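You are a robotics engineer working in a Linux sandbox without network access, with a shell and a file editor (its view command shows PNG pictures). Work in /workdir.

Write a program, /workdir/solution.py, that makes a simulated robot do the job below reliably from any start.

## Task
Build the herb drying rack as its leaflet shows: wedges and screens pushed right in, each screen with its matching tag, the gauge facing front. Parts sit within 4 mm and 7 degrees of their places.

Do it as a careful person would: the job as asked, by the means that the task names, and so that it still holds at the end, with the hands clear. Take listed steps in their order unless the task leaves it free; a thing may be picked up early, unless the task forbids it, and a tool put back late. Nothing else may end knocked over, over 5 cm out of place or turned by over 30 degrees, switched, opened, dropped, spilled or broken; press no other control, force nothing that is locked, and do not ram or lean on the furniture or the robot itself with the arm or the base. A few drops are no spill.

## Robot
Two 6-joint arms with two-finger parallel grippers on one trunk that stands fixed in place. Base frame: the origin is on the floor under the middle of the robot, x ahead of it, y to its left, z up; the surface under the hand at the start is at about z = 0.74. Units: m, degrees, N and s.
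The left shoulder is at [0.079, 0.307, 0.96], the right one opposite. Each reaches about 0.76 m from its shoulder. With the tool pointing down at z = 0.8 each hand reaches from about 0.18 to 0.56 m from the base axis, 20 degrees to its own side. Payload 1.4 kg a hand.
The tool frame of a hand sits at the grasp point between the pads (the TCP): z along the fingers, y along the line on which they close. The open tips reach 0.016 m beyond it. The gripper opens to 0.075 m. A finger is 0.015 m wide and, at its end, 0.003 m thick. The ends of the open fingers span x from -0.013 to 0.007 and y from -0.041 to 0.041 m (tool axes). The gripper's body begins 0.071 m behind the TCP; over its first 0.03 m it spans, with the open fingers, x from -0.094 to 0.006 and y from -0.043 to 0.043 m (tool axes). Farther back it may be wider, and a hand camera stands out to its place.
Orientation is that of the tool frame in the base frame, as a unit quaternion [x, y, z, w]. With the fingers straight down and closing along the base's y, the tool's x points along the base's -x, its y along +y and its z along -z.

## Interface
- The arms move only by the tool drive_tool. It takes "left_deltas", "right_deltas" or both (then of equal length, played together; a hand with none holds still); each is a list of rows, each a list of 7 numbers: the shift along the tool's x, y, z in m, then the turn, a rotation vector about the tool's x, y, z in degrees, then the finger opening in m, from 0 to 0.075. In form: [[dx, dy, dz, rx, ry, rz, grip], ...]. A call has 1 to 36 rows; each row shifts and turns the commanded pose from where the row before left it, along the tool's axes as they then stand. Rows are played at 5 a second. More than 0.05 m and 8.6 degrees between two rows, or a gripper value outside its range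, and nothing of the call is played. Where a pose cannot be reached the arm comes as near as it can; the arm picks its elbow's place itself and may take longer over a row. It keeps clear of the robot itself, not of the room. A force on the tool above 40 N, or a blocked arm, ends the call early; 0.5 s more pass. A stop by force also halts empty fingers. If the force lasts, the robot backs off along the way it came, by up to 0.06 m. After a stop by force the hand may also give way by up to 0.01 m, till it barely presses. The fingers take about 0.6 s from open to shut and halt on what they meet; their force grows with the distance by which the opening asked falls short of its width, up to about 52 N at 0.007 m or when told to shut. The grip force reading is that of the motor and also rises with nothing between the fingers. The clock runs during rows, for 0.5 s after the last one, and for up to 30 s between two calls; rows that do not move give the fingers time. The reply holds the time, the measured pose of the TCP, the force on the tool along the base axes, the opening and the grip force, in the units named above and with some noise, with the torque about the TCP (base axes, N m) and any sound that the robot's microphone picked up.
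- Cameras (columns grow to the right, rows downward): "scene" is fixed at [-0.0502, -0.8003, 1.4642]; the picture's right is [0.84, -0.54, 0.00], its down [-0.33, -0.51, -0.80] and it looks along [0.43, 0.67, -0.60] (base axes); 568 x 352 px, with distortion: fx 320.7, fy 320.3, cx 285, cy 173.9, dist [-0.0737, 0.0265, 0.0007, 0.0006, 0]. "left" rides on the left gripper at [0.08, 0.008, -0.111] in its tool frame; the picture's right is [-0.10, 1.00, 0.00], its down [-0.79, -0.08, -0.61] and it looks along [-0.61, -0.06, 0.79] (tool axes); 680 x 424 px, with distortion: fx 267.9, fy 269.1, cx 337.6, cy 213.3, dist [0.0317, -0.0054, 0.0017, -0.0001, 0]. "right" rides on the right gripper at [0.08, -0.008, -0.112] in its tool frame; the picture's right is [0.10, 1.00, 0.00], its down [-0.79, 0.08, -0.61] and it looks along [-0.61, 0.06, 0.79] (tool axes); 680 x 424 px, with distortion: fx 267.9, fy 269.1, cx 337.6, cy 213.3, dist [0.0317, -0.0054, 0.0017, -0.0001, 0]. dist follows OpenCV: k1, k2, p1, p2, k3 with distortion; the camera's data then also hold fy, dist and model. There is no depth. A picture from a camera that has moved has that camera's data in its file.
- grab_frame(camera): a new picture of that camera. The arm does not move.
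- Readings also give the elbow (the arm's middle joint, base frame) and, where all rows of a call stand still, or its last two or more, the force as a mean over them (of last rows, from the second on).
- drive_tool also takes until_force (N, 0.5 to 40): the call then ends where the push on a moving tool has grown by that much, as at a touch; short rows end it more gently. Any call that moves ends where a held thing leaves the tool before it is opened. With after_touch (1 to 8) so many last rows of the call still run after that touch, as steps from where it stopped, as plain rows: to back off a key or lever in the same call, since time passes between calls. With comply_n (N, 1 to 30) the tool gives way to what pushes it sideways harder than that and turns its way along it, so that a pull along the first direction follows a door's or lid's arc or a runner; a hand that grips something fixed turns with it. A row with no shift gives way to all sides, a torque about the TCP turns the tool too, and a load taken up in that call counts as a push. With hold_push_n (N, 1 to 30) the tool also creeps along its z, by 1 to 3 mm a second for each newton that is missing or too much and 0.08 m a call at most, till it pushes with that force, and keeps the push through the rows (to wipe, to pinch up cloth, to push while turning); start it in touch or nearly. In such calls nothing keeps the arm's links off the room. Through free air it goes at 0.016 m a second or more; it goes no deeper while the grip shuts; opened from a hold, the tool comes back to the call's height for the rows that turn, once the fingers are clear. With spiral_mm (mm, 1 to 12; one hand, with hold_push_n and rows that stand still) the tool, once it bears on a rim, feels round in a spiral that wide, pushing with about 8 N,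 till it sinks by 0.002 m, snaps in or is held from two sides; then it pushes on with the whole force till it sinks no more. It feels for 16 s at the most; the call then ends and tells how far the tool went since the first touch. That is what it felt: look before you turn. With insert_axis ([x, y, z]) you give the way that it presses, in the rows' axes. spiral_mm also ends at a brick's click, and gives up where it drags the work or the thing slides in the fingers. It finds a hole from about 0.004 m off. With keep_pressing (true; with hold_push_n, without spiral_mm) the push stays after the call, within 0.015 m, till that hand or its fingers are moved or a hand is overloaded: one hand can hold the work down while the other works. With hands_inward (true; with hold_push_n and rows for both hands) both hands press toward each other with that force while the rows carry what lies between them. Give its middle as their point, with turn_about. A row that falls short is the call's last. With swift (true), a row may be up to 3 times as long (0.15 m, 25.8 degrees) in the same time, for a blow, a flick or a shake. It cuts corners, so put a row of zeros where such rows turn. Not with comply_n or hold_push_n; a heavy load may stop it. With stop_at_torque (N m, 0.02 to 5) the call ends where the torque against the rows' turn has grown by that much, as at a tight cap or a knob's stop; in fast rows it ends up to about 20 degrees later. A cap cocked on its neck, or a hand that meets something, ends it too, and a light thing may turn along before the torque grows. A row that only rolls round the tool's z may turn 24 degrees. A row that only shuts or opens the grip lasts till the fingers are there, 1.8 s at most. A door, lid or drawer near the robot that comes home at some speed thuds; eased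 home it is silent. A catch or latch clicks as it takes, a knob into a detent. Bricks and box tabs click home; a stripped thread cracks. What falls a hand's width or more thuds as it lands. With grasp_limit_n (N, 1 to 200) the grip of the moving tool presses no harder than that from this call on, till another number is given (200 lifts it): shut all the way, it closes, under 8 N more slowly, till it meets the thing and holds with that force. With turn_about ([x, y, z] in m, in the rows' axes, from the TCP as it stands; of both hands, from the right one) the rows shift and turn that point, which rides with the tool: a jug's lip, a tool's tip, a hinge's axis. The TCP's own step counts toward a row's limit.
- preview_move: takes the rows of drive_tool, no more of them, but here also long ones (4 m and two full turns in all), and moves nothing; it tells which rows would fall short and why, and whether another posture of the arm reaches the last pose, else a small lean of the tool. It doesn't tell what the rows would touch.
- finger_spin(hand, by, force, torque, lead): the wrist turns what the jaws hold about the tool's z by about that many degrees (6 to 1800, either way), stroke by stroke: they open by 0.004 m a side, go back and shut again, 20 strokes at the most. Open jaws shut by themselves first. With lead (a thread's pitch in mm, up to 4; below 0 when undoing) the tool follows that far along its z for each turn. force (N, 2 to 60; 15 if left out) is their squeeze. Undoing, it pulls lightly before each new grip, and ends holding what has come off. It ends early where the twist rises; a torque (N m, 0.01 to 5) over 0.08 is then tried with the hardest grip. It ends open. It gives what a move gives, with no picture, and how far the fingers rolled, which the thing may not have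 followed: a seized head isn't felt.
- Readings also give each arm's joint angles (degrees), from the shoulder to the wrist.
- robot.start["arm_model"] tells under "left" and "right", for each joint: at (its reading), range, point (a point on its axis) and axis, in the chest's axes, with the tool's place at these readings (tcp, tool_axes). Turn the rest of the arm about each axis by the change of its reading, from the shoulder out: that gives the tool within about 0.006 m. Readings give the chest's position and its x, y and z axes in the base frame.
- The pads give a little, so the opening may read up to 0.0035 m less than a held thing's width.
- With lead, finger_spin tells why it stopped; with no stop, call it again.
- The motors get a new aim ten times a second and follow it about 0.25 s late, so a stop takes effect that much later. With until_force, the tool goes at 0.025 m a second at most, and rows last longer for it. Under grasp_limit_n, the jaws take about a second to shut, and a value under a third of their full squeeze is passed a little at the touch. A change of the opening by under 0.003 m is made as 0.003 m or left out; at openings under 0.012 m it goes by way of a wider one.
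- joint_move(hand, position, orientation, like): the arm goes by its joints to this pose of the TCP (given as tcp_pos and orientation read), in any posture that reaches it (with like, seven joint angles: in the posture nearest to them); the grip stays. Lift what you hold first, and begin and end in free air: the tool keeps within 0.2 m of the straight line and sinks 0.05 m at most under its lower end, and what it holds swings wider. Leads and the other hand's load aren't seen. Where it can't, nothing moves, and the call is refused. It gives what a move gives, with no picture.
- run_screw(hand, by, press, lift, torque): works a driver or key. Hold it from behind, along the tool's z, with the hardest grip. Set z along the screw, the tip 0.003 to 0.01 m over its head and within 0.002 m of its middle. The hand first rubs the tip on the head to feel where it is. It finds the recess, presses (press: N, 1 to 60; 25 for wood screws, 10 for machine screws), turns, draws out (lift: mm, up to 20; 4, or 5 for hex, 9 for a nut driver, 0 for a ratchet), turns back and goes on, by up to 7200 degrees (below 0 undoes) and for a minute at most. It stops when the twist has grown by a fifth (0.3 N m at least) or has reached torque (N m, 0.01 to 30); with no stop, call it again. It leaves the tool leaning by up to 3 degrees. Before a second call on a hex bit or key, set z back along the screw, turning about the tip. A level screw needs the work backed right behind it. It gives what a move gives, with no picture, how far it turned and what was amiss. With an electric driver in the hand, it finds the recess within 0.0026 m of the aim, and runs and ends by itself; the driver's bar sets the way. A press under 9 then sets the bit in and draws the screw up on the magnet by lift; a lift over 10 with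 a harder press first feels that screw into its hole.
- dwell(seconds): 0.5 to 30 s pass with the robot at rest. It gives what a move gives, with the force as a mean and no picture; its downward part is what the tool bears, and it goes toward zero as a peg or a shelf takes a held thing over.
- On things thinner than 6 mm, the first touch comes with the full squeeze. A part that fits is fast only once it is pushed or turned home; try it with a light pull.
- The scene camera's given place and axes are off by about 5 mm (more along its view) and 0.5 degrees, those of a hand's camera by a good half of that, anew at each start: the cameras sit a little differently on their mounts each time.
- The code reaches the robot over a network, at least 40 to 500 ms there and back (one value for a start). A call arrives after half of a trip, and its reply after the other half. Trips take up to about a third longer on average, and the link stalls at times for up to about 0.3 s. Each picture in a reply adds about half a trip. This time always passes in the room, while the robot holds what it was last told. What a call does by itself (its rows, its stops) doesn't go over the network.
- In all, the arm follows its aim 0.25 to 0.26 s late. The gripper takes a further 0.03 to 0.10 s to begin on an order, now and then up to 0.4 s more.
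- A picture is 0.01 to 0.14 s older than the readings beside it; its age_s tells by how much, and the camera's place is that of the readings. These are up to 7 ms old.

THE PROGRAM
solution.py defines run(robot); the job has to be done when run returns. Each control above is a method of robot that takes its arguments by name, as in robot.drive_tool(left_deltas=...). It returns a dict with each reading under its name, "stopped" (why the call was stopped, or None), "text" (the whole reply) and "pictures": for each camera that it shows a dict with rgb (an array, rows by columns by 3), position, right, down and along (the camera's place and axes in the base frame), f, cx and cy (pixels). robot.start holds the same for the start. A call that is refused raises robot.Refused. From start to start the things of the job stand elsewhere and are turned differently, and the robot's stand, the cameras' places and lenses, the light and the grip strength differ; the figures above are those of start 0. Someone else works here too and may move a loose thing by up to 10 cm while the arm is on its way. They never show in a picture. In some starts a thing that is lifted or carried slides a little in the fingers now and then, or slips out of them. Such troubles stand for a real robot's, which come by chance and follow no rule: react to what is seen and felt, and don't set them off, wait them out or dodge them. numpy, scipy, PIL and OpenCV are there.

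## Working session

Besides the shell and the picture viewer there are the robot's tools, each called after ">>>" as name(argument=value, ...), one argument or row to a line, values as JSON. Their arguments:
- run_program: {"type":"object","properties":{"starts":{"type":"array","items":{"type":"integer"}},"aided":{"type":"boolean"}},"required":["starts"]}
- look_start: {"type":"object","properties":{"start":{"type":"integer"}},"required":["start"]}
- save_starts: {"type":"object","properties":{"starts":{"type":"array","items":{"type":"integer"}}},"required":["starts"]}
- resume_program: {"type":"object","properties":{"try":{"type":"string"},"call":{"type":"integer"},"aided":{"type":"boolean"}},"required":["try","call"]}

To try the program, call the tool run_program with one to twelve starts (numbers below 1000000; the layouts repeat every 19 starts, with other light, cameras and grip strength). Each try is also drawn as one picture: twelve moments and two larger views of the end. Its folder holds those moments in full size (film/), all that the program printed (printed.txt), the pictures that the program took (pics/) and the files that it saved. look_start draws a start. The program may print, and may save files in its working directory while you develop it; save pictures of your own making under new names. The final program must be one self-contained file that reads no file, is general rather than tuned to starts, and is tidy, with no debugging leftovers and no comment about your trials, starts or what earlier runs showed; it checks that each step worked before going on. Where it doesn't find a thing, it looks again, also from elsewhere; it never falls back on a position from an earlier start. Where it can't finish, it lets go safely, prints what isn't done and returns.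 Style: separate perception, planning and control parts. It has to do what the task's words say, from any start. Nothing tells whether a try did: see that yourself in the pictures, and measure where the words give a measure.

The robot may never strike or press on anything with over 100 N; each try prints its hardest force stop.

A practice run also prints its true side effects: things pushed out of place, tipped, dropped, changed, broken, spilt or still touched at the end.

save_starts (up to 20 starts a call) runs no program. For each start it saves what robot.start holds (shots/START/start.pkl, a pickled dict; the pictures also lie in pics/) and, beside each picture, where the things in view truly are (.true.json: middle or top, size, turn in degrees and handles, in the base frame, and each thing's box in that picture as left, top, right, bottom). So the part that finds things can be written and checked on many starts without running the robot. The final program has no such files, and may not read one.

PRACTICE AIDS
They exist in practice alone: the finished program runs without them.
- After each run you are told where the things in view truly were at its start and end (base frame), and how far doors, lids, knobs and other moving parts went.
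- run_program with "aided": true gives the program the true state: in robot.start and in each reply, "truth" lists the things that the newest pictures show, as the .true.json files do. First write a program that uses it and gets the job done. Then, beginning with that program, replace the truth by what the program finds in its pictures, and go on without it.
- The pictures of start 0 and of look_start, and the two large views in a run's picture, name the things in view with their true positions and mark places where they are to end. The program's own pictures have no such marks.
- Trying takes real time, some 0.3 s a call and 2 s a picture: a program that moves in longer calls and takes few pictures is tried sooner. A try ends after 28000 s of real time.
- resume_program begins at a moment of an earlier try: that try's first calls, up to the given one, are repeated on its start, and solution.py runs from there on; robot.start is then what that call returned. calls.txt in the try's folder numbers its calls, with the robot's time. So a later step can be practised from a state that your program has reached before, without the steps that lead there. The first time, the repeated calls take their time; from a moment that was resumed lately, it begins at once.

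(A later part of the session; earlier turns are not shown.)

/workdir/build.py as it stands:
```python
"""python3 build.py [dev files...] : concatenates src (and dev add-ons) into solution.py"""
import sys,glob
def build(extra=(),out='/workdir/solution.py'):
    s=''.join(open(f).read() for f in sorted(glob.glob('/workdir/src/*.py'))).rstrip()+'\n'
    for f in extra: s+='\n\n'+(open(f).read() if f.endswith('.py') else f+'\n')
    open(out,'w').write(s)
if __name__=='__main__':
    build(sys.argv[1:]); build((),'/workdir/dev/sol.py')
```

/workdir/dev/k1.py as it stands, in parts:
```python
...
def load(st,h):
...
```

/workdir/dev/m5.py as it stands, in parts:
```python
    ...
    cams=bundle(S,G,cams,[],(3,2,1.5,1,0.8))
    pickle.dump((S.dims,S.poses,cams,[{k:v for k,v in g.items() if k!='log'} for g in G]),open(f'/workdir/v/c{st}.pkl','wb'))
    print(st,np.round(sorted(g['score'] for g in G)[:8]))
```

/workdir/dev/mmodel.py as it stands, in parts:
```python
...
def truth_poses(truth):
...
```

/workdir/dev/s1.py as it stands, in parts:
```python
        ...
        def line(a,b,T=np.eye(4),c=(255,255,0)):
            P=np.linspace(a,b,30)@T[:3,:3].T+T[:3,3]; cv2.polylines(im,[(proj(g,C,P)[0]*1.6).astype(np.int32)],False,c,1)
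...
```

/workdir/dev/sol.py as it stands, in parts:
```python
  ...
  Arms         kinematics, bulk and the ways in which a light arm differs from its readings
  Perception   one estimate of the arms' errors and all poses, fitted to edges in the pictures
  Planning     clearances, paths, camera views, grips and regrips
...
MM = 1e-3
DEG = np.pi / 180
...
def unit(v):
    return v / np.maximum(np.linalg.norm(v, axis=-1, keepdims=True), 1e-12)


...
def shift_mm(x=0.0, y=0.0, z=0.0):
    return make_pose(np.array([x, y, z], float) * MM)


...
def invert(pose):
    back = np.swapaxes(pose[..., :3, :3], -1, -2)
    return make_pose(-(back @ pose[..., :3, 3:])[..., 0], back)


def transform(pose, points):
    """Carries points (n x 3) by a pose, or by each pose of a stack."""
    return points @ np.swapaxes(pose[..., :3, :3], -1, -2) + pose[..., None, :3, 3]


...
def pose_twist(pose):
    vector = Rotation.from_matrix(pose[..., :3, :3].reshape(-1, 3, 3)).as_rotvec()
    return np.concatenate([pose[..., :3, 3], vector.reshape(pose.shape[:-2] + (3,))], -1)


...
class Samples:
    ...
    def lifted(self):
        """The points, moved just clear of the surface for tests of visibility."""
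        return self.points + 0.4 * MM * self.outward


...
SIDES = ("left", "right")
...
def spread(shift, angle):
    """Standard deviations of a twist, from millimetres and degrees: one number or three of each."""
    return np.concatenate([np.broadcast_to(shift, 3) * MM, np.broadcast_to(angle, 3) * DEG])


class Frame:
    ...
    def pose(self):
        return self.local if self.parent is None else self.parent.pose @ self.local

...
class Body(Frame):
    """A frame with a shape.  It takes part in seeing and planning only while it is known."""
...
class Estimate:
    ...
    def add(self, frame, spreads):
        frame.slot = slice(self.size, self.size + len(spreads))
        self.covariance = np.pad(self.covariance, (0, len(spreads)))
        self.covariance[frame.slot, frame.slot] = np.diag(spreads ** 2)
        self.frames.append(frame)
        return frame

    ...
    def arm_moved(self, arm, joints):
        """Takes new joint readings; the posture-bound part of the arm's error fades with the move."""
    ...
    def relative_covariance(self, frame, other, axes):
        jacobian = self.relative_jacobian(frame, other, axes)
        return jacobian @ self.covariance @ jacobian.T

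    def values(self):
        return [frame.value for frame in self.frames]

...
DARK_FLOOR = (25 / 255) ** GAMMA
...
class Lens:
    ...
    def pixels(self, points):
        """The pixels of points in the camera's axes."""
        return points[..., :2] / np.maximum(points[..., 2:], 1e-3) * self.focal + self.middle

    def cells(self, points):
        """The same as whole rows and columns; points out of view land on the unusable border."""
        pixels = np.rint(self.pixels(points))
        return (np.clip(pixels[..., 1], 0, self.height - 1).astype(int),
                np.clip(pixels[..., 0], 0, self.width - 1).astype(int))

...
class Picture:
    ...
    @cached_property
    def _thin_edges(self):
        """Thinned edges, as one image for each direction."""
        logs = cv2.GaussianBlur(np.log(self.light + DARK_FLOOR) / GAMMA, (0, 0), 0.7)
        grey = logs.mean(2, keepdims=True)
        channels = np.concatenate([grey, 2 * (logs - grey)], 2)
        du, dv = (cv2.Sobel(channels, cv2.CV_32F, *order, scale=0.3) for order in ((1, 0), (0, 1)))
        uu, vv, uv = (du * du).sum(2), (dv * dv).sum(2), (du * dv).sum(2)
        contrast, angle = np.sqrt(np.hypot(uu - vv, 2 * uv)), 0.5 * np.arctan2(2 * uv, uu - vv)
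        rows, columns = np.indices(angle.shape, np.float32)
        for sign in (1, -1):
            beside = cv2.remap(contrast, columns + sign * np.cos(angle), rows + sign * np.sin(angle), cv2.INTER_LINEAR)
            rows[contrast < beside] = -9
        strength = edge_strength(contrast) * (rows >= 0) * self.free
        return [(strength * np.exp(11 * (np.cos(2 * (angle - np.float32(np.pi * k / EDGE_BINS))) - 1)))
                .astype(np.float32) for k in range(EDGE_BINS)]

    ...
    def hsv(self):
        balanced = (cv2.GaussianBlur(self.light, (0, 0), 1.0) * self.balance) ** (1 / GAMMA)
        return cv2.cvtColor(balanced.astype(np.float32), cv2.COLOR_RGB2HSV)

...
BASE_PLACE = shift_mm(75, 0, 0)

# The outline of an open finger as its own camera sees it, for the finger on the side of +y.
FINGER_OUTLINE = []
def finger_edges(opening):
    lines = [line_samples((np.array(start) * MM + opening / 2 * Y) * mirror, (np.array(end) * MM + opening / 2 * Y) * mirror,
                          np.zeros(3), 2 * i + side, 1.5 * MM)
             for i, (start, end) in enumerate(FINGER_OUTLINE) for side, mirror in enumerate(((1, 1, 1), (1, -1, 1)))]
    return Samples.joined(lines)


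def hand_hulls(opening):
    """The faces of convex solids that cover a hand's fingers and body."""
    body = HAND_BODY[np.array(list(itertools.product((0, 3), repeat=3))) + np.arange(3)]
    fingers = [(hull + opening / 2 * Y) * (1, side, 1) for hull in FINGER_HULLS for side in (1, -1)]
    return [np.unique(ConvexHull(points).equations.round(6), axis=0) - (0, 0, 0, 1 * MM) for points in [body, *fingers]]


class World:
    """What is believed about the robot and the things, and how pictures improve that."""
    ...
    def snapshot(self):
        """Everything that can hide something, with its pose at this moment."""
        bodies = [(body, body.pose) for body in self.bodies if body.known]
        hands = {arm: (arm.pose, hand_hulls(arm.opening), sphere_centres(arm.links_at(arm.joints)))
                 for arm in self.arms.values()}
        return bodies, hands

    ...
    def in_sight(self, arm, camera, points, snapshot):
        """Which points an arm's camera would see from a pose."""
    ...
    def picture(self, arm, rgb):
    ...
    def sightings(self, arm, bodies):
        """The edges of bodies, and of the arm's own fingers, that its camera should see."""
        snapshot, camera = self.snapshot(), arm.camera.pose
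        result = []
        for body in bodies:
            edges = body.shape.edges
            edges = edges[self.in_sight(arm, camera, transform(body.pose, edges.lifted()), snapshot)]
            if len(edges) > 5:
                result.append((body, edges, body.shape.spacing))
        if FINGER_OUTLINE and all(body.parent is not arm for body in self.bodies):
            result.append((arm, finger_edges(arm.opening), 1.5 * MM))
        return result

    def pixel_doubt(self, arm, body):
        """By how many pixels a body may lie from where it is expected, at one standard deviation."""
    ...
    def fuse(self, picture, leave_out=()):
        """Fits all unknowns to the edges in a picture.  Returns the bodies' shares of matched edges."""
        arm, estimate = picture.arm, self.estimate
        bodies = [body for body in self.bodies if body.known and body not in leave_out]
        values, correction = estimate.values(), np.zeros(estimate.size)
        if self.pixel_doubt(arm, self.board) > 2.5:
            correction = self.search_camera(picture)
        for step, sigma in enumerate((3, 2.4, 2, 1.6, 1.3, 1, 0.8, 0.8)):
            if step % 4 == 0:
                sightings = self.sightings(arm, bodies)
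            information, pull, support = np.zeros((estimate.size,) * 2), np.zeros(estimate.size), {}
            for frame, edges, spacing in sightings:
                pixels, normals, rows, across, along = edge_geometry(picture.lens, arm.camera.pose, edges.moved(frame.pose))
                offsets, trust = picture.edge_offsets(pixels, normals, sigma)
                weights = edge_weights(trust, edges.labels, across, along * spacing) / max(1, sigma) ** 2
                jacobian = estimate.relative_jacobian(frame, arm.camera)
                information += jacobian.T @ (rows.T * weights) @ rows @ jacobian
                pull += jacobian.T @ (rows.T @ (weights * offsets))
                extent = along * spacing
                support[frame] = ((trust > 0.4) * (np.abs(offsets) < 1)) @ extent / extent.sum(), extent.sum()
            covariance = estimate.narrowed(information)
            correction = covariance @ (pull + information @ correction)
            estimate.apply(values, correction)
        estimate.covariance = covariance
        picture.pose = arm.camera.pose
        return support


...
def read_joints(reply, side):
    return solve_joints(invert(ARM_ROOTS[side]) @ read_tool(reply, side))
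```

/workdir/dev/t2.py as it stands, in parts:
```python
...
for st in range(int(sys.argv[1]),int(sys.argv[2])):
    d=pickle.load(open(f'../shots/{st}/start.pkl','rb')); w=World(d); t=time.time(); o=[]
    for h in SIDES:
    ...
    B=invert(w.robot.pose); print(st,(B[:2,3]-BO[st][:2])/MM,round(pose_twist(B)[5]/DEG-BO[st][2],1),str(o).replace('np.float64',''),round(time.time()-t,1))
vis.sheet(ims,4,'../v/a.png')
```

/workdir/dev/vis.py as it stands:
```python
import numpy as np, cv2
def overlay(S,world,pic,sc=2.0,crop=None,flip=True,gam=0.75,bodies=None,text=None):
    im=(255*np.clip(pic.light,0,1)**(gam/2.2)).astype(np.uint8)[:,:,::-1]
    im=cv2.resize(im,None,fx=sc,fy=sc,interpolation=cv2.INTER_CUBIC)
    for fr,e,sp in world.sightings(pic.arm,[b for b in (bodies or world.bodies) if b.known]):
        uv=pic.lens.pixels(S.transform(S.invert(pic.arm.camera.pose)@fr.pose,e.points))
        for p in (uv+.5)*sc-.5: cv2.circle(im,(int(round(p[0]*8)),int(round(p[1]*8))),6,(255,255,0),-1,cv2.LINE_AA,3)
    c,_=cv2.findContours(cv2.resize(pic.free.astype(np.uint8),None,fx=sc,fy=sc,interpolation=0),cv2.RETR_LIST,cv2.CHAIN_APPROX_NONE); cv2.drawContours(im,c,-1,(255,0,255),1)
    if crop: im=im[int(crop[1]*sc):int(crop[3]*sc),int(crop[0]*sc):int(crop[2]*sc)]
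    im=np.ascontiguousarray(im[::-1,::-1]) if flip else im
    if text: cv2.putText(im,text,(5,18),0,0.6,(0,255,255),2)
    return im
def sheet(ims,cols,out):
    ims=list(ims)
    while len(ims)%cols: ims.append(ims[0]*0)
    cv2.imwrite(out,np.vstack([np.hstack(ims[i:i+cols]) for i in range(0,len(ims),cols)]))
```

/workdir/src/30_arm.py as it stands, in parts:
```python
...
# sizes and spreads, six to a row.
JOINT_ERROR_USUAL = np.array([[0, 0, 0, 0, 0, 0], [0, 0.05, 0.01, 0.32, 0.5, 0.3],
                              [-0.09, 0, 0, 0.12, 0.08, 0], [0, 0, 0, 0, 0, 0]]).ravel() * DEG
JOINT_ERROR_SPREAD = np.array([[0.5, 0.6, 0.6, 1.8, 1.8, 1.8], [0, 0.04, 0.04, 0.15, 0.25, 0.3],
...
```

View /workdir/v/a.png

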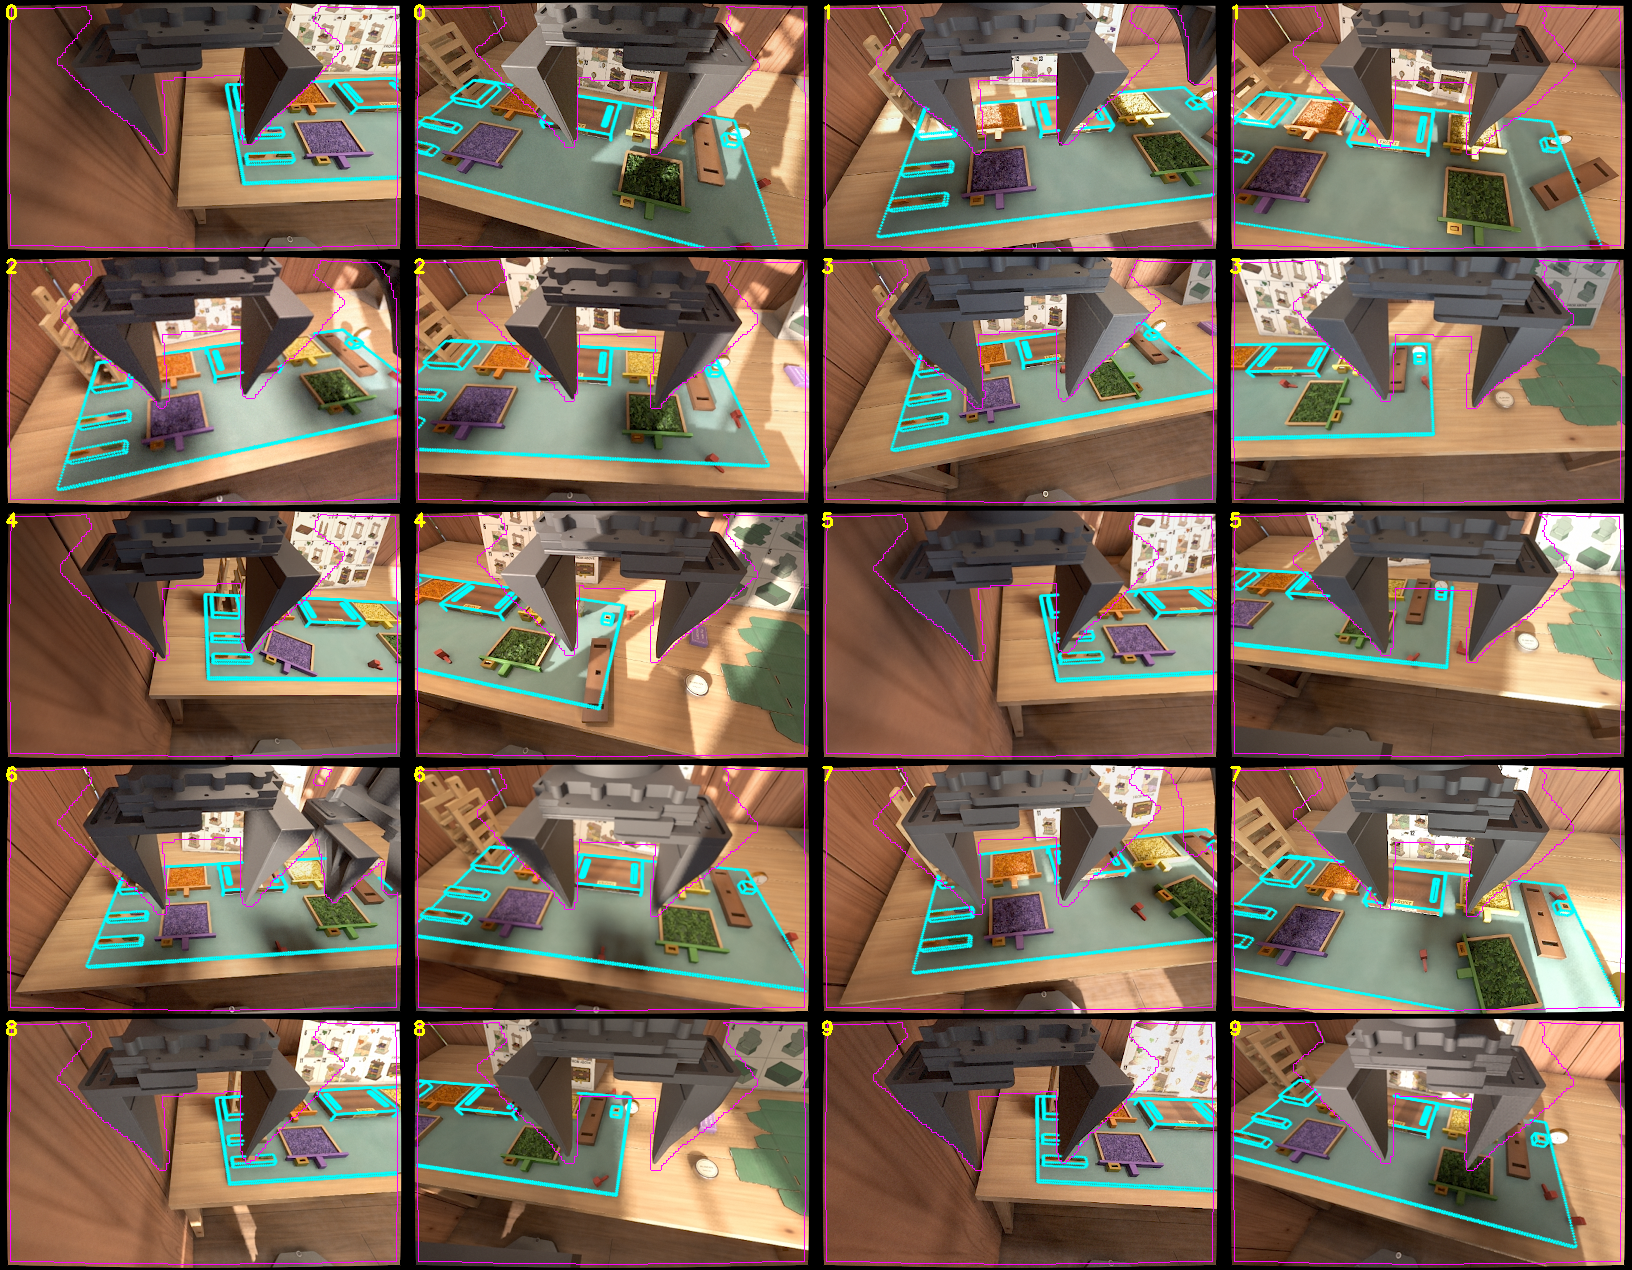

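```bash
cd /workdir/dev; cat > t3.py <<'E'
import sol as S; from sol import *
import pickle,time,vis,sys
np.set_printoptions(precision=2,suppress=True,linewidth=200)
def replay(st,verbose=False):
    dims,poses,cams,G=pickle.load(open(f'/workdir/v/c{st}.pkl','rb'))
    d=pickle.load(open(f'../shots/{st}/start.pkl','rb')); w=World(d); Bi=invert(poses['board'][1])
    for h in SIDES: a=w.arms[h]; w.fuse(w.picture(a,d['pictures'][h]['rgb']))
    for n,(sh,T,_) in poses.items():
        if sh in('board','base'): continue
        shape=dict(bar=bar_shape,frame=frame_shape,wedge=wedge_shape)[sh]() if sh in('bar','frame','wedge') else dict(screen=screen_shape,tag=tag_shape)[sh](n.split()[0])
        w.bodies.append(w.estimate.add(Body(n,shape,None,Bi@T),spread((1,1,.2),(.2,.2,1)) if sh not in('frame','tag') else spread(.7,1)))
    pics=[];E=[]
    for g,c in zip(G,cams):
        if g['cam']=='scene': continue
        for h in SIDES: w.estimate.arm_moved(w.arms[h],read_joints(g['state'],h)); w.arms[h].opening=g['state'][h+'_grip_width']
        a=w.arms[g['cam']]; p=w.picture(a,g['rgb']); pre=a.camera.pose; db=w.pixel_doubt(a,w.board); t=time.time()
        ax=pre@shift_mm(0,-20,140); sd=np.sqrt(np.diag(w.estimate.relative_covariance(a.camera,w.board,ax)))
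        s=w.fuse(p); e=pose_twist(invert(ax)@p.pose@shift_mm(0,-20,140)); e2=pose_twist(invert(Bi@c@shift_mm(0,-20,140))@p.pose@shift_mm(0,-20,140))
        if verbose: print(g['cam'][0],g['name'],'%.1f'%db,e/spread(1,1),'z',e/sd,'vs bundle',(e2/spread(1,1))[:3],'%.2f'%min(v[0] for v in s.values() if v[1]>50),'%.1fs'%(time.time()-t))
        p.snap=w.snapshot(); p.opening=a.opening; pics.append(p); E.append(np.r_[e/spread(1,1),e/sd,e2/spread(1,1)])
    E=np.array(E); print(st,'rms-ish',1.48*np.median(np.abs(E),0))
    for h in SIDES: a=w.arms[h]; print(a.value.reshape(4,6)[:3].ravel()/DEG,np.sqrt(np.diag(w.estimate.covariance)[a.camera.slot])/spread(1,1))
    return w,pics
if __name__=='__main__':
    R={st:replay(st,st==2) for st in(0,2,6,12)}
    for w,pics in R.values():
        for p in pics: p._maps={}; p.__dict__.pop('_thin_edges',None)
    pickle.dump(R,open('../v/rep.pkl','wb'))
E
export OMP_NUM_THREADS=1 OPENBLAS_NUM_THREADS=1; python3 t3.py
```

```text
0 rms-ish [0.42 0.29 0.35 0.06 0.08 0.1  0.9  0.64 0.84 0.51 0.73 0.82 0.2  0.25 0.26 0.07 0.05 0.03]
[ 0.11  0.59  0.14 -0.16  0.93  0.97  0.    0.06 -0.04  0.48  0.52  0.32 -0.07  0.    0.    0.1   0.12  0.02] [1.2  0.14 0.15 0.03 0.35 0.44]
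[ 0.38  0.32 -0.27 -1.45 -0.69 -1.79  0.    0.04  0.01  0.38  0.7   0.3  -0.08  0.    0.    0.11  0.11 -0.  ] [1.21 0.18 0.16 0.03 0.35 0.45]
l home 5.4 [ 2.71  1.77  3.68 -0.57  0.02  0.05] z [ 0.85  0.55  0.74 -0.88  0.03  0.09] vs bundle [-0.37 -0.77 -0.88] 0.74 4.4s
r home 2.9 [ 2.   -3.71 -4.23  0.32  0.08  0.23] z [ 0.87 -2.11 -1.83  0.68  0.19  0.6 ] vs bundle [-0.11 -0.32 -0.19] 0.76 3.4s
r base 3.3 [ 2.31  0.06  0.99 -0.06  0.37 -0.06] z [ 1.18  0.03  0.32 -0.32  1.62 -0.18] vs bundle [ 0.12  0.26 -0.31] 0.71 3.1s
r base 1.4 [-0.74 -0.44 -0.1   0.09 -0.06 -0.01] z [-1.22 -0.48 -0.19  0.7  -0.41 -0.09] vs bundle [-0.01  0.07  0.08] 0.61 0.2s
r base 1.6 [ 0.14  0.25  0.44  0.28  0.15 -0.18] z [ 0.11  0.37  0.32  1.03  1.07 -0.9 ] vs bundle [-0.49 -0.04  0.51] 0.67 0.4s
r base 1.2 [-0.08  0.42 -0.68 -0.09 -0.08 -0.06] z [-0.12  0.6  -1.28 -0.62 -0.65 -0.44] vs bundle [0.16 0.18 0.05] 0.88 0.4s
r screen 1.2 [ 0.27 -0.25 -0.42  0.1  -0.15 -0.  ] z [ 0.47 -0.41 -0.91  0.77 -1.24 -0.03] vs bundle [ 0.25  0.19 -0.1 ] 0.47 0.4s
r screen 1.0 [ 0.04 -0.12 -0.21  0.02 -0.02 -0.08] z [ 0.09 -0.24 -0.59  0.17 -0.16 -0.76] vs bundle [ 0.26  0.1  -0.06] 0.82 0.5s
r screen 0.9 [-0.04  0.21 -0.33 -0.    0.08  0.06] z [-0.07  0.37 -0.62 -0.01  0.79  0.55] vs bundle [ 0.25  0.37 -0.16] 0.78 0.3s
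r screen 1.4 [-0.06 -0.33 -0.52  0.02 -0.11 -0.06] z [-0.07 -0.56 -0.77  0.13 -0.65 -0.41] vs bundle [ 0.04  0.43 -0.04] 0.90 0.3s
r bar 0.9 [ 0.37 -0.32  0.08  0.05  0.03 -0.04] z [ 0.64 -0.51  0.19  0.43  0.28 -0.32] vs bundle [ 0.23  0.39 -0.24] 0.86 0.2s
r bar 1.2 [ 0.13 -0.39 -0.93  0.13  0.06 -0.12] z [ 0.23 -0.78 -1.62  1.    0.66 -0.82] vs bundle [-0.39  0.38  0.63] 0.82 0.2s
r bar 1.0 [-0.5   0.67  0.17 -0.1  -0.21  0.12] z [-0.93  1.24  0.36 -0.85 -1.89  1.05] vs bundle [-0.07  0.26  0.28] 0.87 0.2s
r bar 1.0 [ 0.58 -0.9  -0.84  0.12  0.1  -0.11] z [ 1.16 -1.94 -1.93  1.08  0.96 -0.9 ] vs bundle [-0.37  0.23  0.23] 0.87 0.2s
r wedge 1.0 [-0.18 -0.3  -0.22  0.07 -0.01 -0.05] z [-0.33 -0.75 -0.51  0.63 -0.1  -0.35] vs bundle [-0.52 -0.42 -0.74] 0.78 0.2s
r wedge 1.1 [-0.53  0.36  0.26 -0.02 -0.08 -0.17] z [-1.12  0.81  0.68 -0.15 -0.73 -1.48] vs bundle [ 0.24  0.35 -0.02] 0.73 0.3s
r wedge 1.0 [-0.26 -0.43 -0.45  0.08 -0.01 -0.04] z [-0.53 -0.99 -1.17  0.82 -0.09 -0.34] vs bundle [ 0.1  -0.   -0.03] 0.83 0.2s
r wedge 0.9 [ 0.05 -0.31 -0.3   0.1  -0.07  0.01] z [ 0.09 -0.76 -0.77  1.01 -0.58  0.1 ] vs bundle [-0.03  0.34  0.05] 0.76 0.4s
r high 0.8 [ 0.39  0.08  0.35 -0.07  0.01 -0.02] z [ 0.81  0.18  0.89 -0.65  0.06 -0.21] vs bundle [ 0.12  0.13 -0.32] 0.84 0.4s
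r high 0.9 [ 0.46 -0.27 -0.01  0.01  0.07  0.02] z [ 0.98 -0.55 -0.02  0.13  0.67  0.2 ] vs bundle [0.38 0.75 0.25] 0.76 0.6s
r high 0.9 [ 0.27  0.04 -0.2  -0.01 -0.01  0.04] z [ 0.58  0.09 -0.56 -0.1  -0.11  0.36] vs bundle [0.13 0.88 0.04] 0.91 0.3s
r high 0.8 [ 0.12  0.28 -0.44 -0.04  0.14 -0.08] z [ 0.26  0.68 -1.04 -0.41  1.37 -0.72] vs bundle [-0.2  -0.22 -0.75] 0.86 0.5s
r home 0.7 [ 0.22 -0.07 -0.18 -0.01  0.04 -0.07] z [ 0.57 -0.18 -0.54 -0.12  0.36 -0.66] vs bundle [ 0.41  0.19 -0.3 ] 0.74 0.6s
l base 3.6 [-0.34 -1.25 -1.9  -0.11 -0.35  0.03] z [-0.15 -0.43 -0.82 -0.37 -1.23  0.1 ] vs bundle [-0.35  0.25  0.6 ] 0.71 3.0s
l base 2.0 [-1.79 -0.14 -1.2   0.28 -0.2  -0.3 ] z [-0.88 -0.11 -0.62  1.4  -1.47 -1.53] vs bundle [4.44 1.41 0.59] 0.25 0.3s
l base 1.1 [-2.25 -0.43 -1.68 -0.21 -0.14 -0.34] z [-2.06 -0.57 -1.84 -1.64 -0.84 -2.32] vs bundle [ 0.39  0.24 -0.23] 0.68 0.3s
l base 1.0 [-3.12  0.05 -0.33  0.05 -0.17 -0.24] z [-4.78  0.09 -0.75  0.45 -1.4  -2.07] vs bundle [ 1.49 -0.    0.52] 0.75 0.3s
l screen 1.0 [ 0.21 -1.06  0.36 -0.    0.03  0.08] z [ 0.41 -2.03  0.88 -0.02  0.27  0.72] vs bundle [ 0.27  0.68 -0.17] 0.68 0.5s
l screen 1.0 [ 0.32  1.07  2.35 -0.15 -0.02  0.34] z [ 0.39  2.3   4.18 -1.23 -0.15  2.22] vs bundle [-0.22  0.14  0.09] 0.74 0.4s
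l screen 1.2 [-0.93 -0.7  -0.58  0.06  0.1  -0.04] z [-1.93 -1.37 -1.42  0.52  0.9  -0.41] vs bundle [ 0.02  0.21 -0.09] 0.77 0.6s
l screen 1.3 [-0.69 -0.88 -0.7  -0.04 -0.01 -0.11] z [-1.44 -1.56 -1.3  -0.27 -0.1  -0.98] vs bundle [ 0.33  0.72 -0.16] 0.72 0.4s
l tags 1.2 [-1.   -0.14 -0.41 -0.03 -0.15  0.03] z [-1.54 -0.36 -0.98 -0.32 -1.14  0.24] vs bundle [ 0.85  1.   -0.99] 0.63 0.4s
l tags 1.0 [-0.29 -0.51 -0.46 -0.02 -0.06  0.02] z [-0.55 -1.5  -1.26 -0.21 -0.63  0.2 ] vs bundle [0.08 0.08 0.03] 0.54 0.7s
l tags 1.2 [-0.79  1.23  1.6  -0.33  0.05  0.11] z [-1.31  3.5   3.8  -3.07  0.42  0.84] vs bundle [ 0.14 -0.03 -0.06] 0.74 0.3s
l tags 0.9 [ 0.2   0.03  0.36 -0.07  0.08  0.19] z [ 0.43  0.08  1.11 -0.7   0.77  1.72] vs bundle [ 0.14 -0.05  0.17] 0.70 0.5s
l frames 1.0 [ 0.   -0.73 -1.18  0.08  0.05 -0.06] z [ 0.   -1.82 -2.61  0.72  0.46 -0.55] vs bundle [0.28 0.22 0.15] 0.59 0.6s
l frames 1.3 [ 0.41  0.12  1.07 -0.09  0.07  0.04] z [ 0.95  0.26  1.7  -0.69  0.62  0.39] vs bundle [-0.05  0.3  -0.22] 0.79 0.4s
l frames 0.9 [ 0.08 -0.21 -0.62  0.08 -0.1  -0.03] z [ 0.17 -0.49 -1.52  0.82 -0.96 -0.28] vs bundle [-0.12  0.34  0.24] 0.62 0.5s
l frames 0.9 [ 0.07  0.28  0.63 -0.05 -0.1   0.13] z [ 0.14  0.77  1.56 -0.6  -0.9   1.02] vs bundle [ 0.14 -0.09 -0.02] 0.65 0.6s
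l frames 0.0 [ 0.43  0.22  0.76 -0.1  -0.09  0.1 ] z [ 0.94  0.72  2.06 -1.64 -0.76  0.78] vs bundle [-0.    0.07  0.32] 0.85 0.3s
l frames 0.0 [ 0.38  0.05 -0.08 -0.02  0.08  0.03] z [ 0.88  0.16 -0.2  -0.18  0.69  0.29] vs bundle [-0.12 -0.04  0.6 ] 0.87 0.2s
l frames 0.0 [-0.08  0.01  0.04 -0.02 -0.18  0.11] z [-0.19  0.04  0.11 -0.35 -1.6   0.98] vs bundle [-0.23  0.21  0.36] 0.86 0.2s
l frames 0.7 [-0.28  0.16 -0.19 -0.03 -0.06 -0.04] z [-0.61  0.71 -0.59 -0.44 -0.54 -0.31] vs bundle [ 0.22 -0.24  0.18] 0.72 0.5s
2 rms-ish [0.48 0.44 0.66 0.1  0.11 0.09 0.85 0.83 1.3  0.92 0.98 0.81 0.33 0.35 0.33 0.12 0.1  0.05]
[-0.42 -0.03  0.15 -1.14 -0.25  0.53  0.    0.07  0.    0.28  0.72  0.31 -0.07  0.    0.    0.11  0.11  0.01] [1.22 0.15 0.13 0.03 0.34 0.44]
[-0.11  0.5  -0.17  1.84 -1.46 -1.38  0.    0.05 -0.01  0.45  0.77  0.3  -0.07  0.    0.    0.12  0.1  -0.  ] [1.23 0.23 0.21 0.03 0.35 0.44]
6 rms-ish [0.39 0.28 0.35 0.08 0.12 0.08 0.71 0.67 0.8  0.74 0.94 0.67 0.33 0.25 0.26 0.08 0.06 0.05]
[-0.63  0.16  0.17 -1.92  2.59 -2.97  0.    0.06 -0.01  0.29  0.46  0.32 -0.11  0.    0.    0.12  0.06  0.02] [1.25 0.14 0.12 0.03 0.34 0.44]
[ 0.33 -0.06  0.37 -1.31 -1.25 -1.71  0.    0.04  0.03  0.27  0.7   0.32 -0.07  0.    0.    0.09  0.11  0.02] [1.23 0.21 0.2  0.03 0.35 0.44]
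12 rms-ish [0.52 0.5  0.41 0.09 0.1  0.09 0.93 0.81 0.76 0.68 0.83 0.6  0.15 0.22 0.29 0.1  0.04 0.04]
[ 0.17  0.62  0.28 -0.54  0.45 -0.79  0.    0.05 -0.03  0.42  0.52  0.31 -0.1   0.    0.    0.15  0.08  0.  ] [1.2  0.18 0.18 0.04 0.35 0.45]
[-0.53  0.42 -0.2   0.72  2.74 -0.69  0.    0.05  0.01  0.31  0.73  0.3  -0.12  0.    0.    0.16  0.12 -0.  ] [1.24 0.21 0.18 0.03 0.34 0.44]
```

```bash
cd /workdir/dev; cat > t4.py <<'E'
import sol as S; from sol import *
import pickle,vis
R=pickle.load(open('../v/rep.pkl','rb'))
sc=6; ims=[];ims2=[]; acc=[0,0]
for st,(w,pics) in R.items():
    for h in SIDES:
        a=w.arms[h]; ps=[p for p in pics if p.arm is a and p.opening>0.074]
        E=[]
        for p in ps:
            l=np.log(p.light.mean(2)+DARK_FLOOR); E.append(np.hypot(cv2.Sobel(l,5,1,0),cv2.Sobel(l,5,0,1)))
        E=np.percentile(np.minimum(E,4),35,axis=0).astype(np.float32)
        for s in(1,-1):
            u,v=np.meshgrid(np.arange(-6,34,1/sc),np.arange(-75,22,1/sc))
            uv=w.lenses[a].pixels(transform(invert(a.camera.value),np.stack([u*0+7,s*(u+37.5),v],-1)*MM)).astype(np.float32)
            A=cv2.remap(E,uv,None,cv2.INTER_CUBIC); acc[0]=acc[0]+np.array([A*(s>0),A*(s<0),A*(h=='left')])
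            u,v=np.meshgrid(np.arange(-70,14,1/sc),np.arange(-75,22,1/sc))
            uv=w.lenses[a].pixels(transform(invert(a.camera.value),np.stack([u,u*0+s*37.5,v],-1)*MM)).astype(np.float32)
            B=cv2.remap(E,uv,None,cv2.INTER_CUBIC); acc[1]=acc[1]+np.array([B*(s>0),B*(s<0),B*(h=='left')])
def grid(A,h0,v0):
    im=np.ascontiguousarray(np.clip(np.moveaxis(A,0,-1)/8/3,0,1)**0.7*255).astype(np.uint8); im[...,2]=im[...,1]
    for a in range(-100,100,10):
        x=int((a-h0)*sc);y=int((a-v0)*sc)
        cv2.line(im,(x,0),(x,999),(0,0,160),1); cv2.putText(im,str(a),(x,12),0,0.4,(0,0,255)); cv2.line(im,(0,y),(999,y),(0,0,160),1); cv2.putText(im,str(a),(0,y),0,0.4,(0,0,255))
    return im
cv2.imwrite('../v/a.png',cv2.resize(np.hstack([grid(acc[0],-6,-75),grid(acc[1],-70,-75)]),None,fx=1.5,fy=1.5))
E
python3 t4.py
```

```text
(no output)
```

View /workdir/v/a.png

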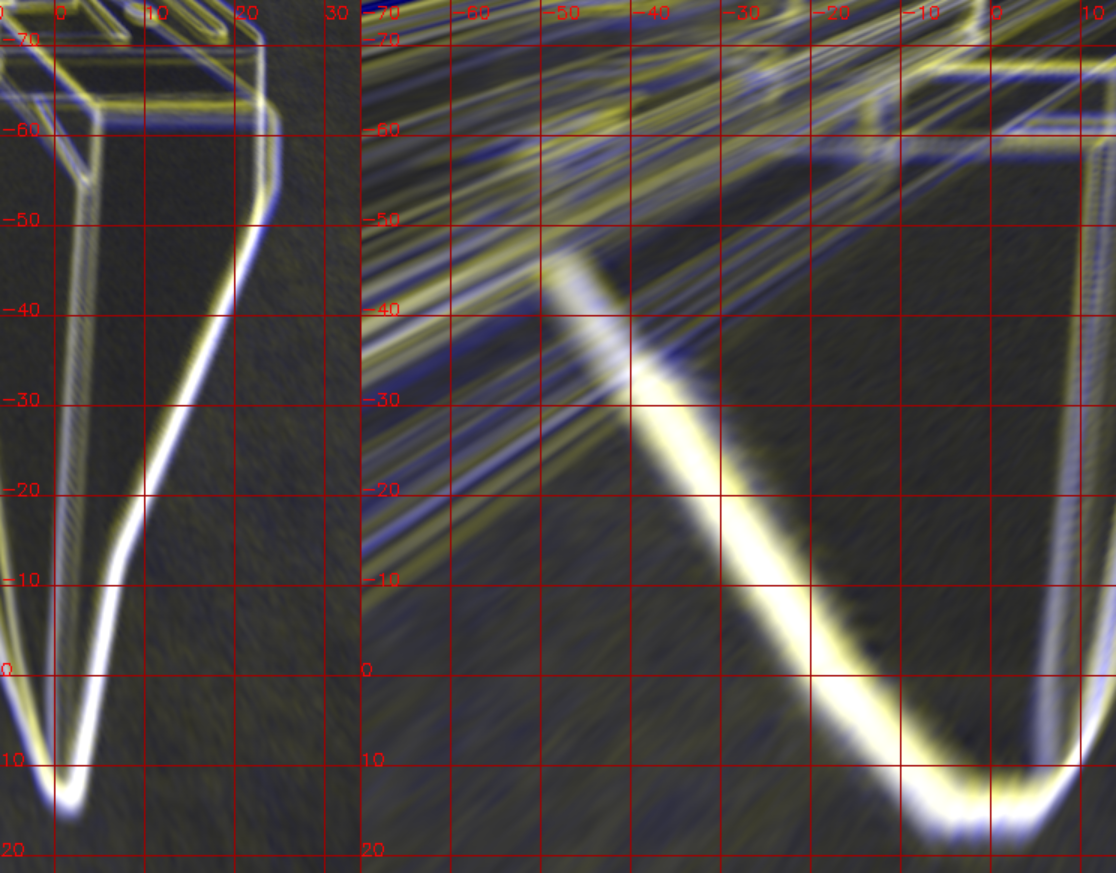

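```bash
cd /workdir; python3 - <<'E'
import re
s=open('src/44_world.py').read()
a=s.index('# The outline of an open finger'); b=s.index('def hand_hulls')
s=s[:a]+'\n'+s[b:]
s=s.replace('''        """The edges of bodies, and of the arm's own fingers, that its camera should see."""''','''        """The edges of bodies that an arm's camera should see."""''')
s=s.replace('''                result.append((body, edges, body.shape.spacing))
        if FINGER_OUTLINE and all(body.parent is not arm for body in self.bodies):
            result.append((arm, finger_edges(arm.opening), 1.5 * MM))
''','''                result.append((body, edges))
''')
s=s.replace('for frame, edges, spacing in sightings:','for frame, edges in sightings:').replace('along * spacing','along * frame.shape.spacing')
open('src/44_world.py','w').write(s)
s=open('src/30_arm.py').read()
s=s.replace('[0, 0.05, 0.01, 0.32, 0.5, 0.3]','[0, 0.05, 0.01, 0.36, 0.6, 0.3]').replace('[-0.09, 0, 0, 0.12, 0.08, 0]','[-0.09, 0, 0, 0.12, 0.1, 0]')
open('src/30_arm.py','w').write(s)
s=open('dev/vis.py').read().replace('for fr,e,sp in','for fr,e in'); open('dev/vis.py','w').write(s)
E
python3 build.py; cd dev; cat > t5.py <<'E'
import sol as S; from sol import *
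import pickle,vis,json,collections
from mmodel import truth_poses
D=collections.defaultdict(list)
def collect(w,p,st,snap):
    for b,T in snap[0]:
        f=b.shape.faces; f=f[f.labels!='']; P=transform(T,f.lifted())
        k=w.in_sight(p.arm,p.pose,P,snap); k&=(unit(p.pose[:3,3]-P)*(f.outward@T[:3,:3].T)).sum(1)>0.3
        c=p.lens.cells(transform(invert(p.pose),P)); k&=p.free[c]
        for paint in set(f.labels[k]):
            v=p.light[c][k&(f.labels==paint)]; D[paint,st].append(v[np.random.permutation(len(v))[:300]])
for st in range(19):
    d=pickle.load(open(f'../shots/{st}/start.pkl','rb')); w=World(d); pics=[]
    for h in SIDES:
        a=w.arms[h]; p=w.picture(a,d['pictures'][h]['rgb']); s=w.fuse(p); pics.append(p); print(st,round(s[w.board][0],2),end='; ')
    T={}
    for c in ['scene','left','right']:
        for t in json.load(open(f'../shots/{st}/pics/000_{c}.true.json'))['things']: T[(t['name'],tuple(t['centre']))]=t
    P=truth_poses([t for t in T.values() if t['tilt']==0]); Bi=BASE_PLACE@shift_mm(z=0)@invert(P['base'][1])
    for n,(sh,T,_) in P.items():
        if sh in('board','base'): continue
        shape=dict(bar=bar_shape,frame=frame_shape,wedge=wedge_shape)[sh]() if sh in('bar','frame','wedge') else dict(screen=screen_shape,tag=tag_shape)[sh](n.split()[0])
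        w.bodies.append(w.estimate.add(Body(n,shape,None,Bi@T),spread((3,3,.2),(.2,.2,1))))
    for p in pics: w.fuse(p); collect(w,p,st,w.snapshot())
pickle.dump({k:np.vstack(v) for k,v in D.items()},open('../v/col.pkl','wb'))
E
export OMP_NUM_THREADS=1 OPENBLAS_NUM_THREADS=1; python3 t5.py; cat > t6.py <<'E'
import pickle,numpy as np,cv2
np.set_printoptions(precision=2,suppress=True,linewidth=200)
D=pickle.load(open('../v/col.pkl','rb'))
med={st:np.median(D['teal',st]/D['teal',st][:,1:2],0) for st in range(19)}
print(np.array(list(med.values()))[:,[0,2]].T); ref=np.median(list(med.values()),0); print(ref)
paints=sorted({k[0] for k in D}); ims=[]
for bal in(0,1):
  print('balance',bal)
  for p in paints:
    v=np.vstack([D[p,st]*(ref/med[st] if bal else 1) for st in range(19) if (p,st) in D]); hsv=cv2.cvtColor((v[None]**(1/2.2)).astype(np.float32),cv2.COLOR_RGB2HSV)[0]
    h=(hsv[:,0]+40)%360-40
    print('%-14s'%p,len(v),'hue',np.percentile(h,[5,15,50,85,95]).round(),'sat',np.percentile(hsv[:,1],[5,15,50,85,95]),'val',np.percentile(hsv[:,2],[5,50,95]))
E
python3 t6.py
```

```text
0 0.89; 0 0.8; 1 0.71; 1 0.85; 2 0.72; 2 0.7; 3 0.92; 3 0.85; Traceback (most recent call last):
  File "/workdir/dev/t5.py", line 19, in <module>
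    P=truth_poses([t for t in T.values() if t['tilt']==0]); Bi=BASE_PLACE@shift_mm(z=0)@invert(P['base'][1])
                                                                                               ~^^^^^^^^
KeyError: 'base'
Traceback (most recent call last):
  File "/workdir/dev/t6.py", line 3, in <module>
    D=pickle.load(open('../v/col.pkl','rb'))
                  ~~~~^^^^^^^^^^^^^^^^^^^^^
FileNotFoundError: [Errno 2] No such file or directory: '../v/col.pkl'
```

```bash
cd /workdir/dev; sed -i "s/Bi=BASE_PLACE@shift_mm(z=0)@invert(P\['base'\]\[1\])/Bi=invert(TB[st])/; s/^from mmodel import truth_poses/from mmodel import truth_poses\nfrom r1 import TB/" t5.py; export OMP_NUM_THREADS=1 OPENBLAS_NUM_THREADS=1; python3 t5.py; python3 t6.py
```

```text
0 0.89; 0 0.8; 1 0.71; 1 0.85; 2 0.72; 2 0.7; 3 0.92; 3 0.85; 4 0.94; 4 0.86; 5 0.86; 5 0.89; 6 0.56; 6 0.37; 7 0.74; 7 0.94; 8 0.89; 8 0.58; 9 0.97; 9 0.78; 10 0.82; 10 0.77; 11 0.72; 11 0.82; 12 0.79; 12 0.93; 13 0.83; 13 0.73; 14 0.75; 14 0.77; 15 0.86; 15 0.88; 16 0.86; 16 0.82; 17 0.94; 17 0.74; 18 0.83; 18 0.77; [[0.7   nan 0.81 0.72 0.79 0.79 2.05 0.8  0.75 0.77 0.82 0.79 0.77 0.77  nan 0.8  0.78 0.85 0.76]
 [0.7   nan 0.74 0.69 0.65 0.62 0.36 0.67 0.66  nan 0.61 0.65 0.62 0.68  nan 0.66 0.68 0.69 0.66]]
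[nan nan nan]
balance 0
brass          5518 hue [19. 26. 34. 52. 62.] sat [0.35 0.57 0.81 0.96 1.  ] val [0.12 0.3  0.76]
calendula      8799 hue [21. 22. 25. 28. 34.] sat [0.42 0.64 0.86 0.97 1.  ] val [0.24 0.52 0.97]
calendula be   8214 hue [20. 22. 24. 26. 28.] sat [0.66 0.83 0.93 0.99 1.  ] val [0.41 0.66 0.94]
chamomile      8081 hue [32. 36. 41. 47. 57.] sat [0.28 0.57 0.8  0.95 1.  ] val [0.25 0.54 1.  ]
chamomile be   7142 hue [34. 37. 40. 44. 51.] sat [0.39 0.6  0.75 0.85 0.95] val [0.35 0.73 1.  ]
cherry         8140 hue [20. 21. 22. 26. 34.] sat [0.44 0.56 0.63 0.69 0.79] val [0.14 0.4  0.72]
lavender       8818 hue [-35. -16. 290. 308. 315.] sat [0.18 0.32 0.41 0.51 0.62] val [0.13 0.3  0.64]
lavender bed   10071 hue [-26.  28. 289. 304. 313.] sat [0.29 0.31 0.37 0.49 0.62] val [0.1  0.29 0.6 ]
nettle         7461 hue [28. 53. 86. 94. 99.] sat [0.39 0.49 0.59 0.73 0.91] val [0.11 0.29 0.72]
nettle bed     8833 hue [38. 67. 78. 83. 87.] sat [0.49 0.55 0.65 0.83 1.  ] val [0.04 0.16 0.35]
pine           40343 hue [22. 25. 29. 34. 41.] sat [0.35 0.47 0.58 0.7  0.87] val [0.18 0.51 0.93]
red            5704 hue [ 6.  7.  9. 25. 41.] sat [0.27 0.48 0.72 0.82 0.88] val [0.2  0.43 0.8 ]
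teal           11400 hue [ 30.  66.  98. 117. 127.] sat [0.12 0.14 0.17 0.23 0.56] val [0.21 0.46 0.75]
walnut         10800 hue [20. 21. 22. 31. 42.] sat [0.24 0.53 0.6  0.66 0.71] val [0.2  0.51 0.8 ]
balance 1
brass          5518 hue [nan nan nan nan nan] sat [nan nan nan nan nan] val [nan nan nan]
calendula      8799 hue [nan nan nan nan nan] sat [nan nan nan nan nan] val [nan nan nan]
calendula be   8214 hue [nan nan nan nan nan] sat [nan nan nan nan nan] val [nan nan nan]
chamomile      8081 hue [nan nan nan nan nan] sat [nan nan nan nan nan] val [nan nan nan]
chamomile be   7142 hue [nan nan nan nan nan] sat [nan nan nan nan nan] val [nan nan nan]
cherry         8140 hue [nan nan nan nan nan] sat [nan nan nan nan nan] val [nan nan nan]
lavender       8818 hue [nan nan nan nan nan] sat [nan nan nan nan nan] val [nan nan nan]
lavender bed   10071 hue [nan nan nan nan nan] sat [nan nan nan nan nan] val [nan nan nan]
nettle         7461 hue [nan nan nan nan nan] sat [nan nan nan nan nan] val [nan nan nan]
nettle bed     8833 hue [nan nan nan nan nan] sat [nan nan nan nan nan] val [nan nan nan]
pine           40343 hue [nan nan nan nan nan] sat [nan nan nan nan nan] val [nan nan nan]
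red            5704 hue [nan nan nan nan nan] sat [nan nan nan nan nan] val [nan nan nan]
teal           11400 hue [nan nan nan nan nan] sat [nan nan nan nan nan] val [nan nan nan]
walnut         10800 hue [nan nan nan nan nan] sat [nan nan nan nan nan] val [nan nan nan]/workdir/dev/t6.py:4: RuntimeWarning: invalid value encountered in divide
  med={st:np.median(D['teal',st]/D['teal',st][:,1:2],0) for st in range(19)}
/workdir/dev/t6.py:4: RuntimeWarning: divide by zero encountered in divide
  med={st:np.median(D['teal',st]/D['teal',st][:,1:2],0) for st in range(19)}
```

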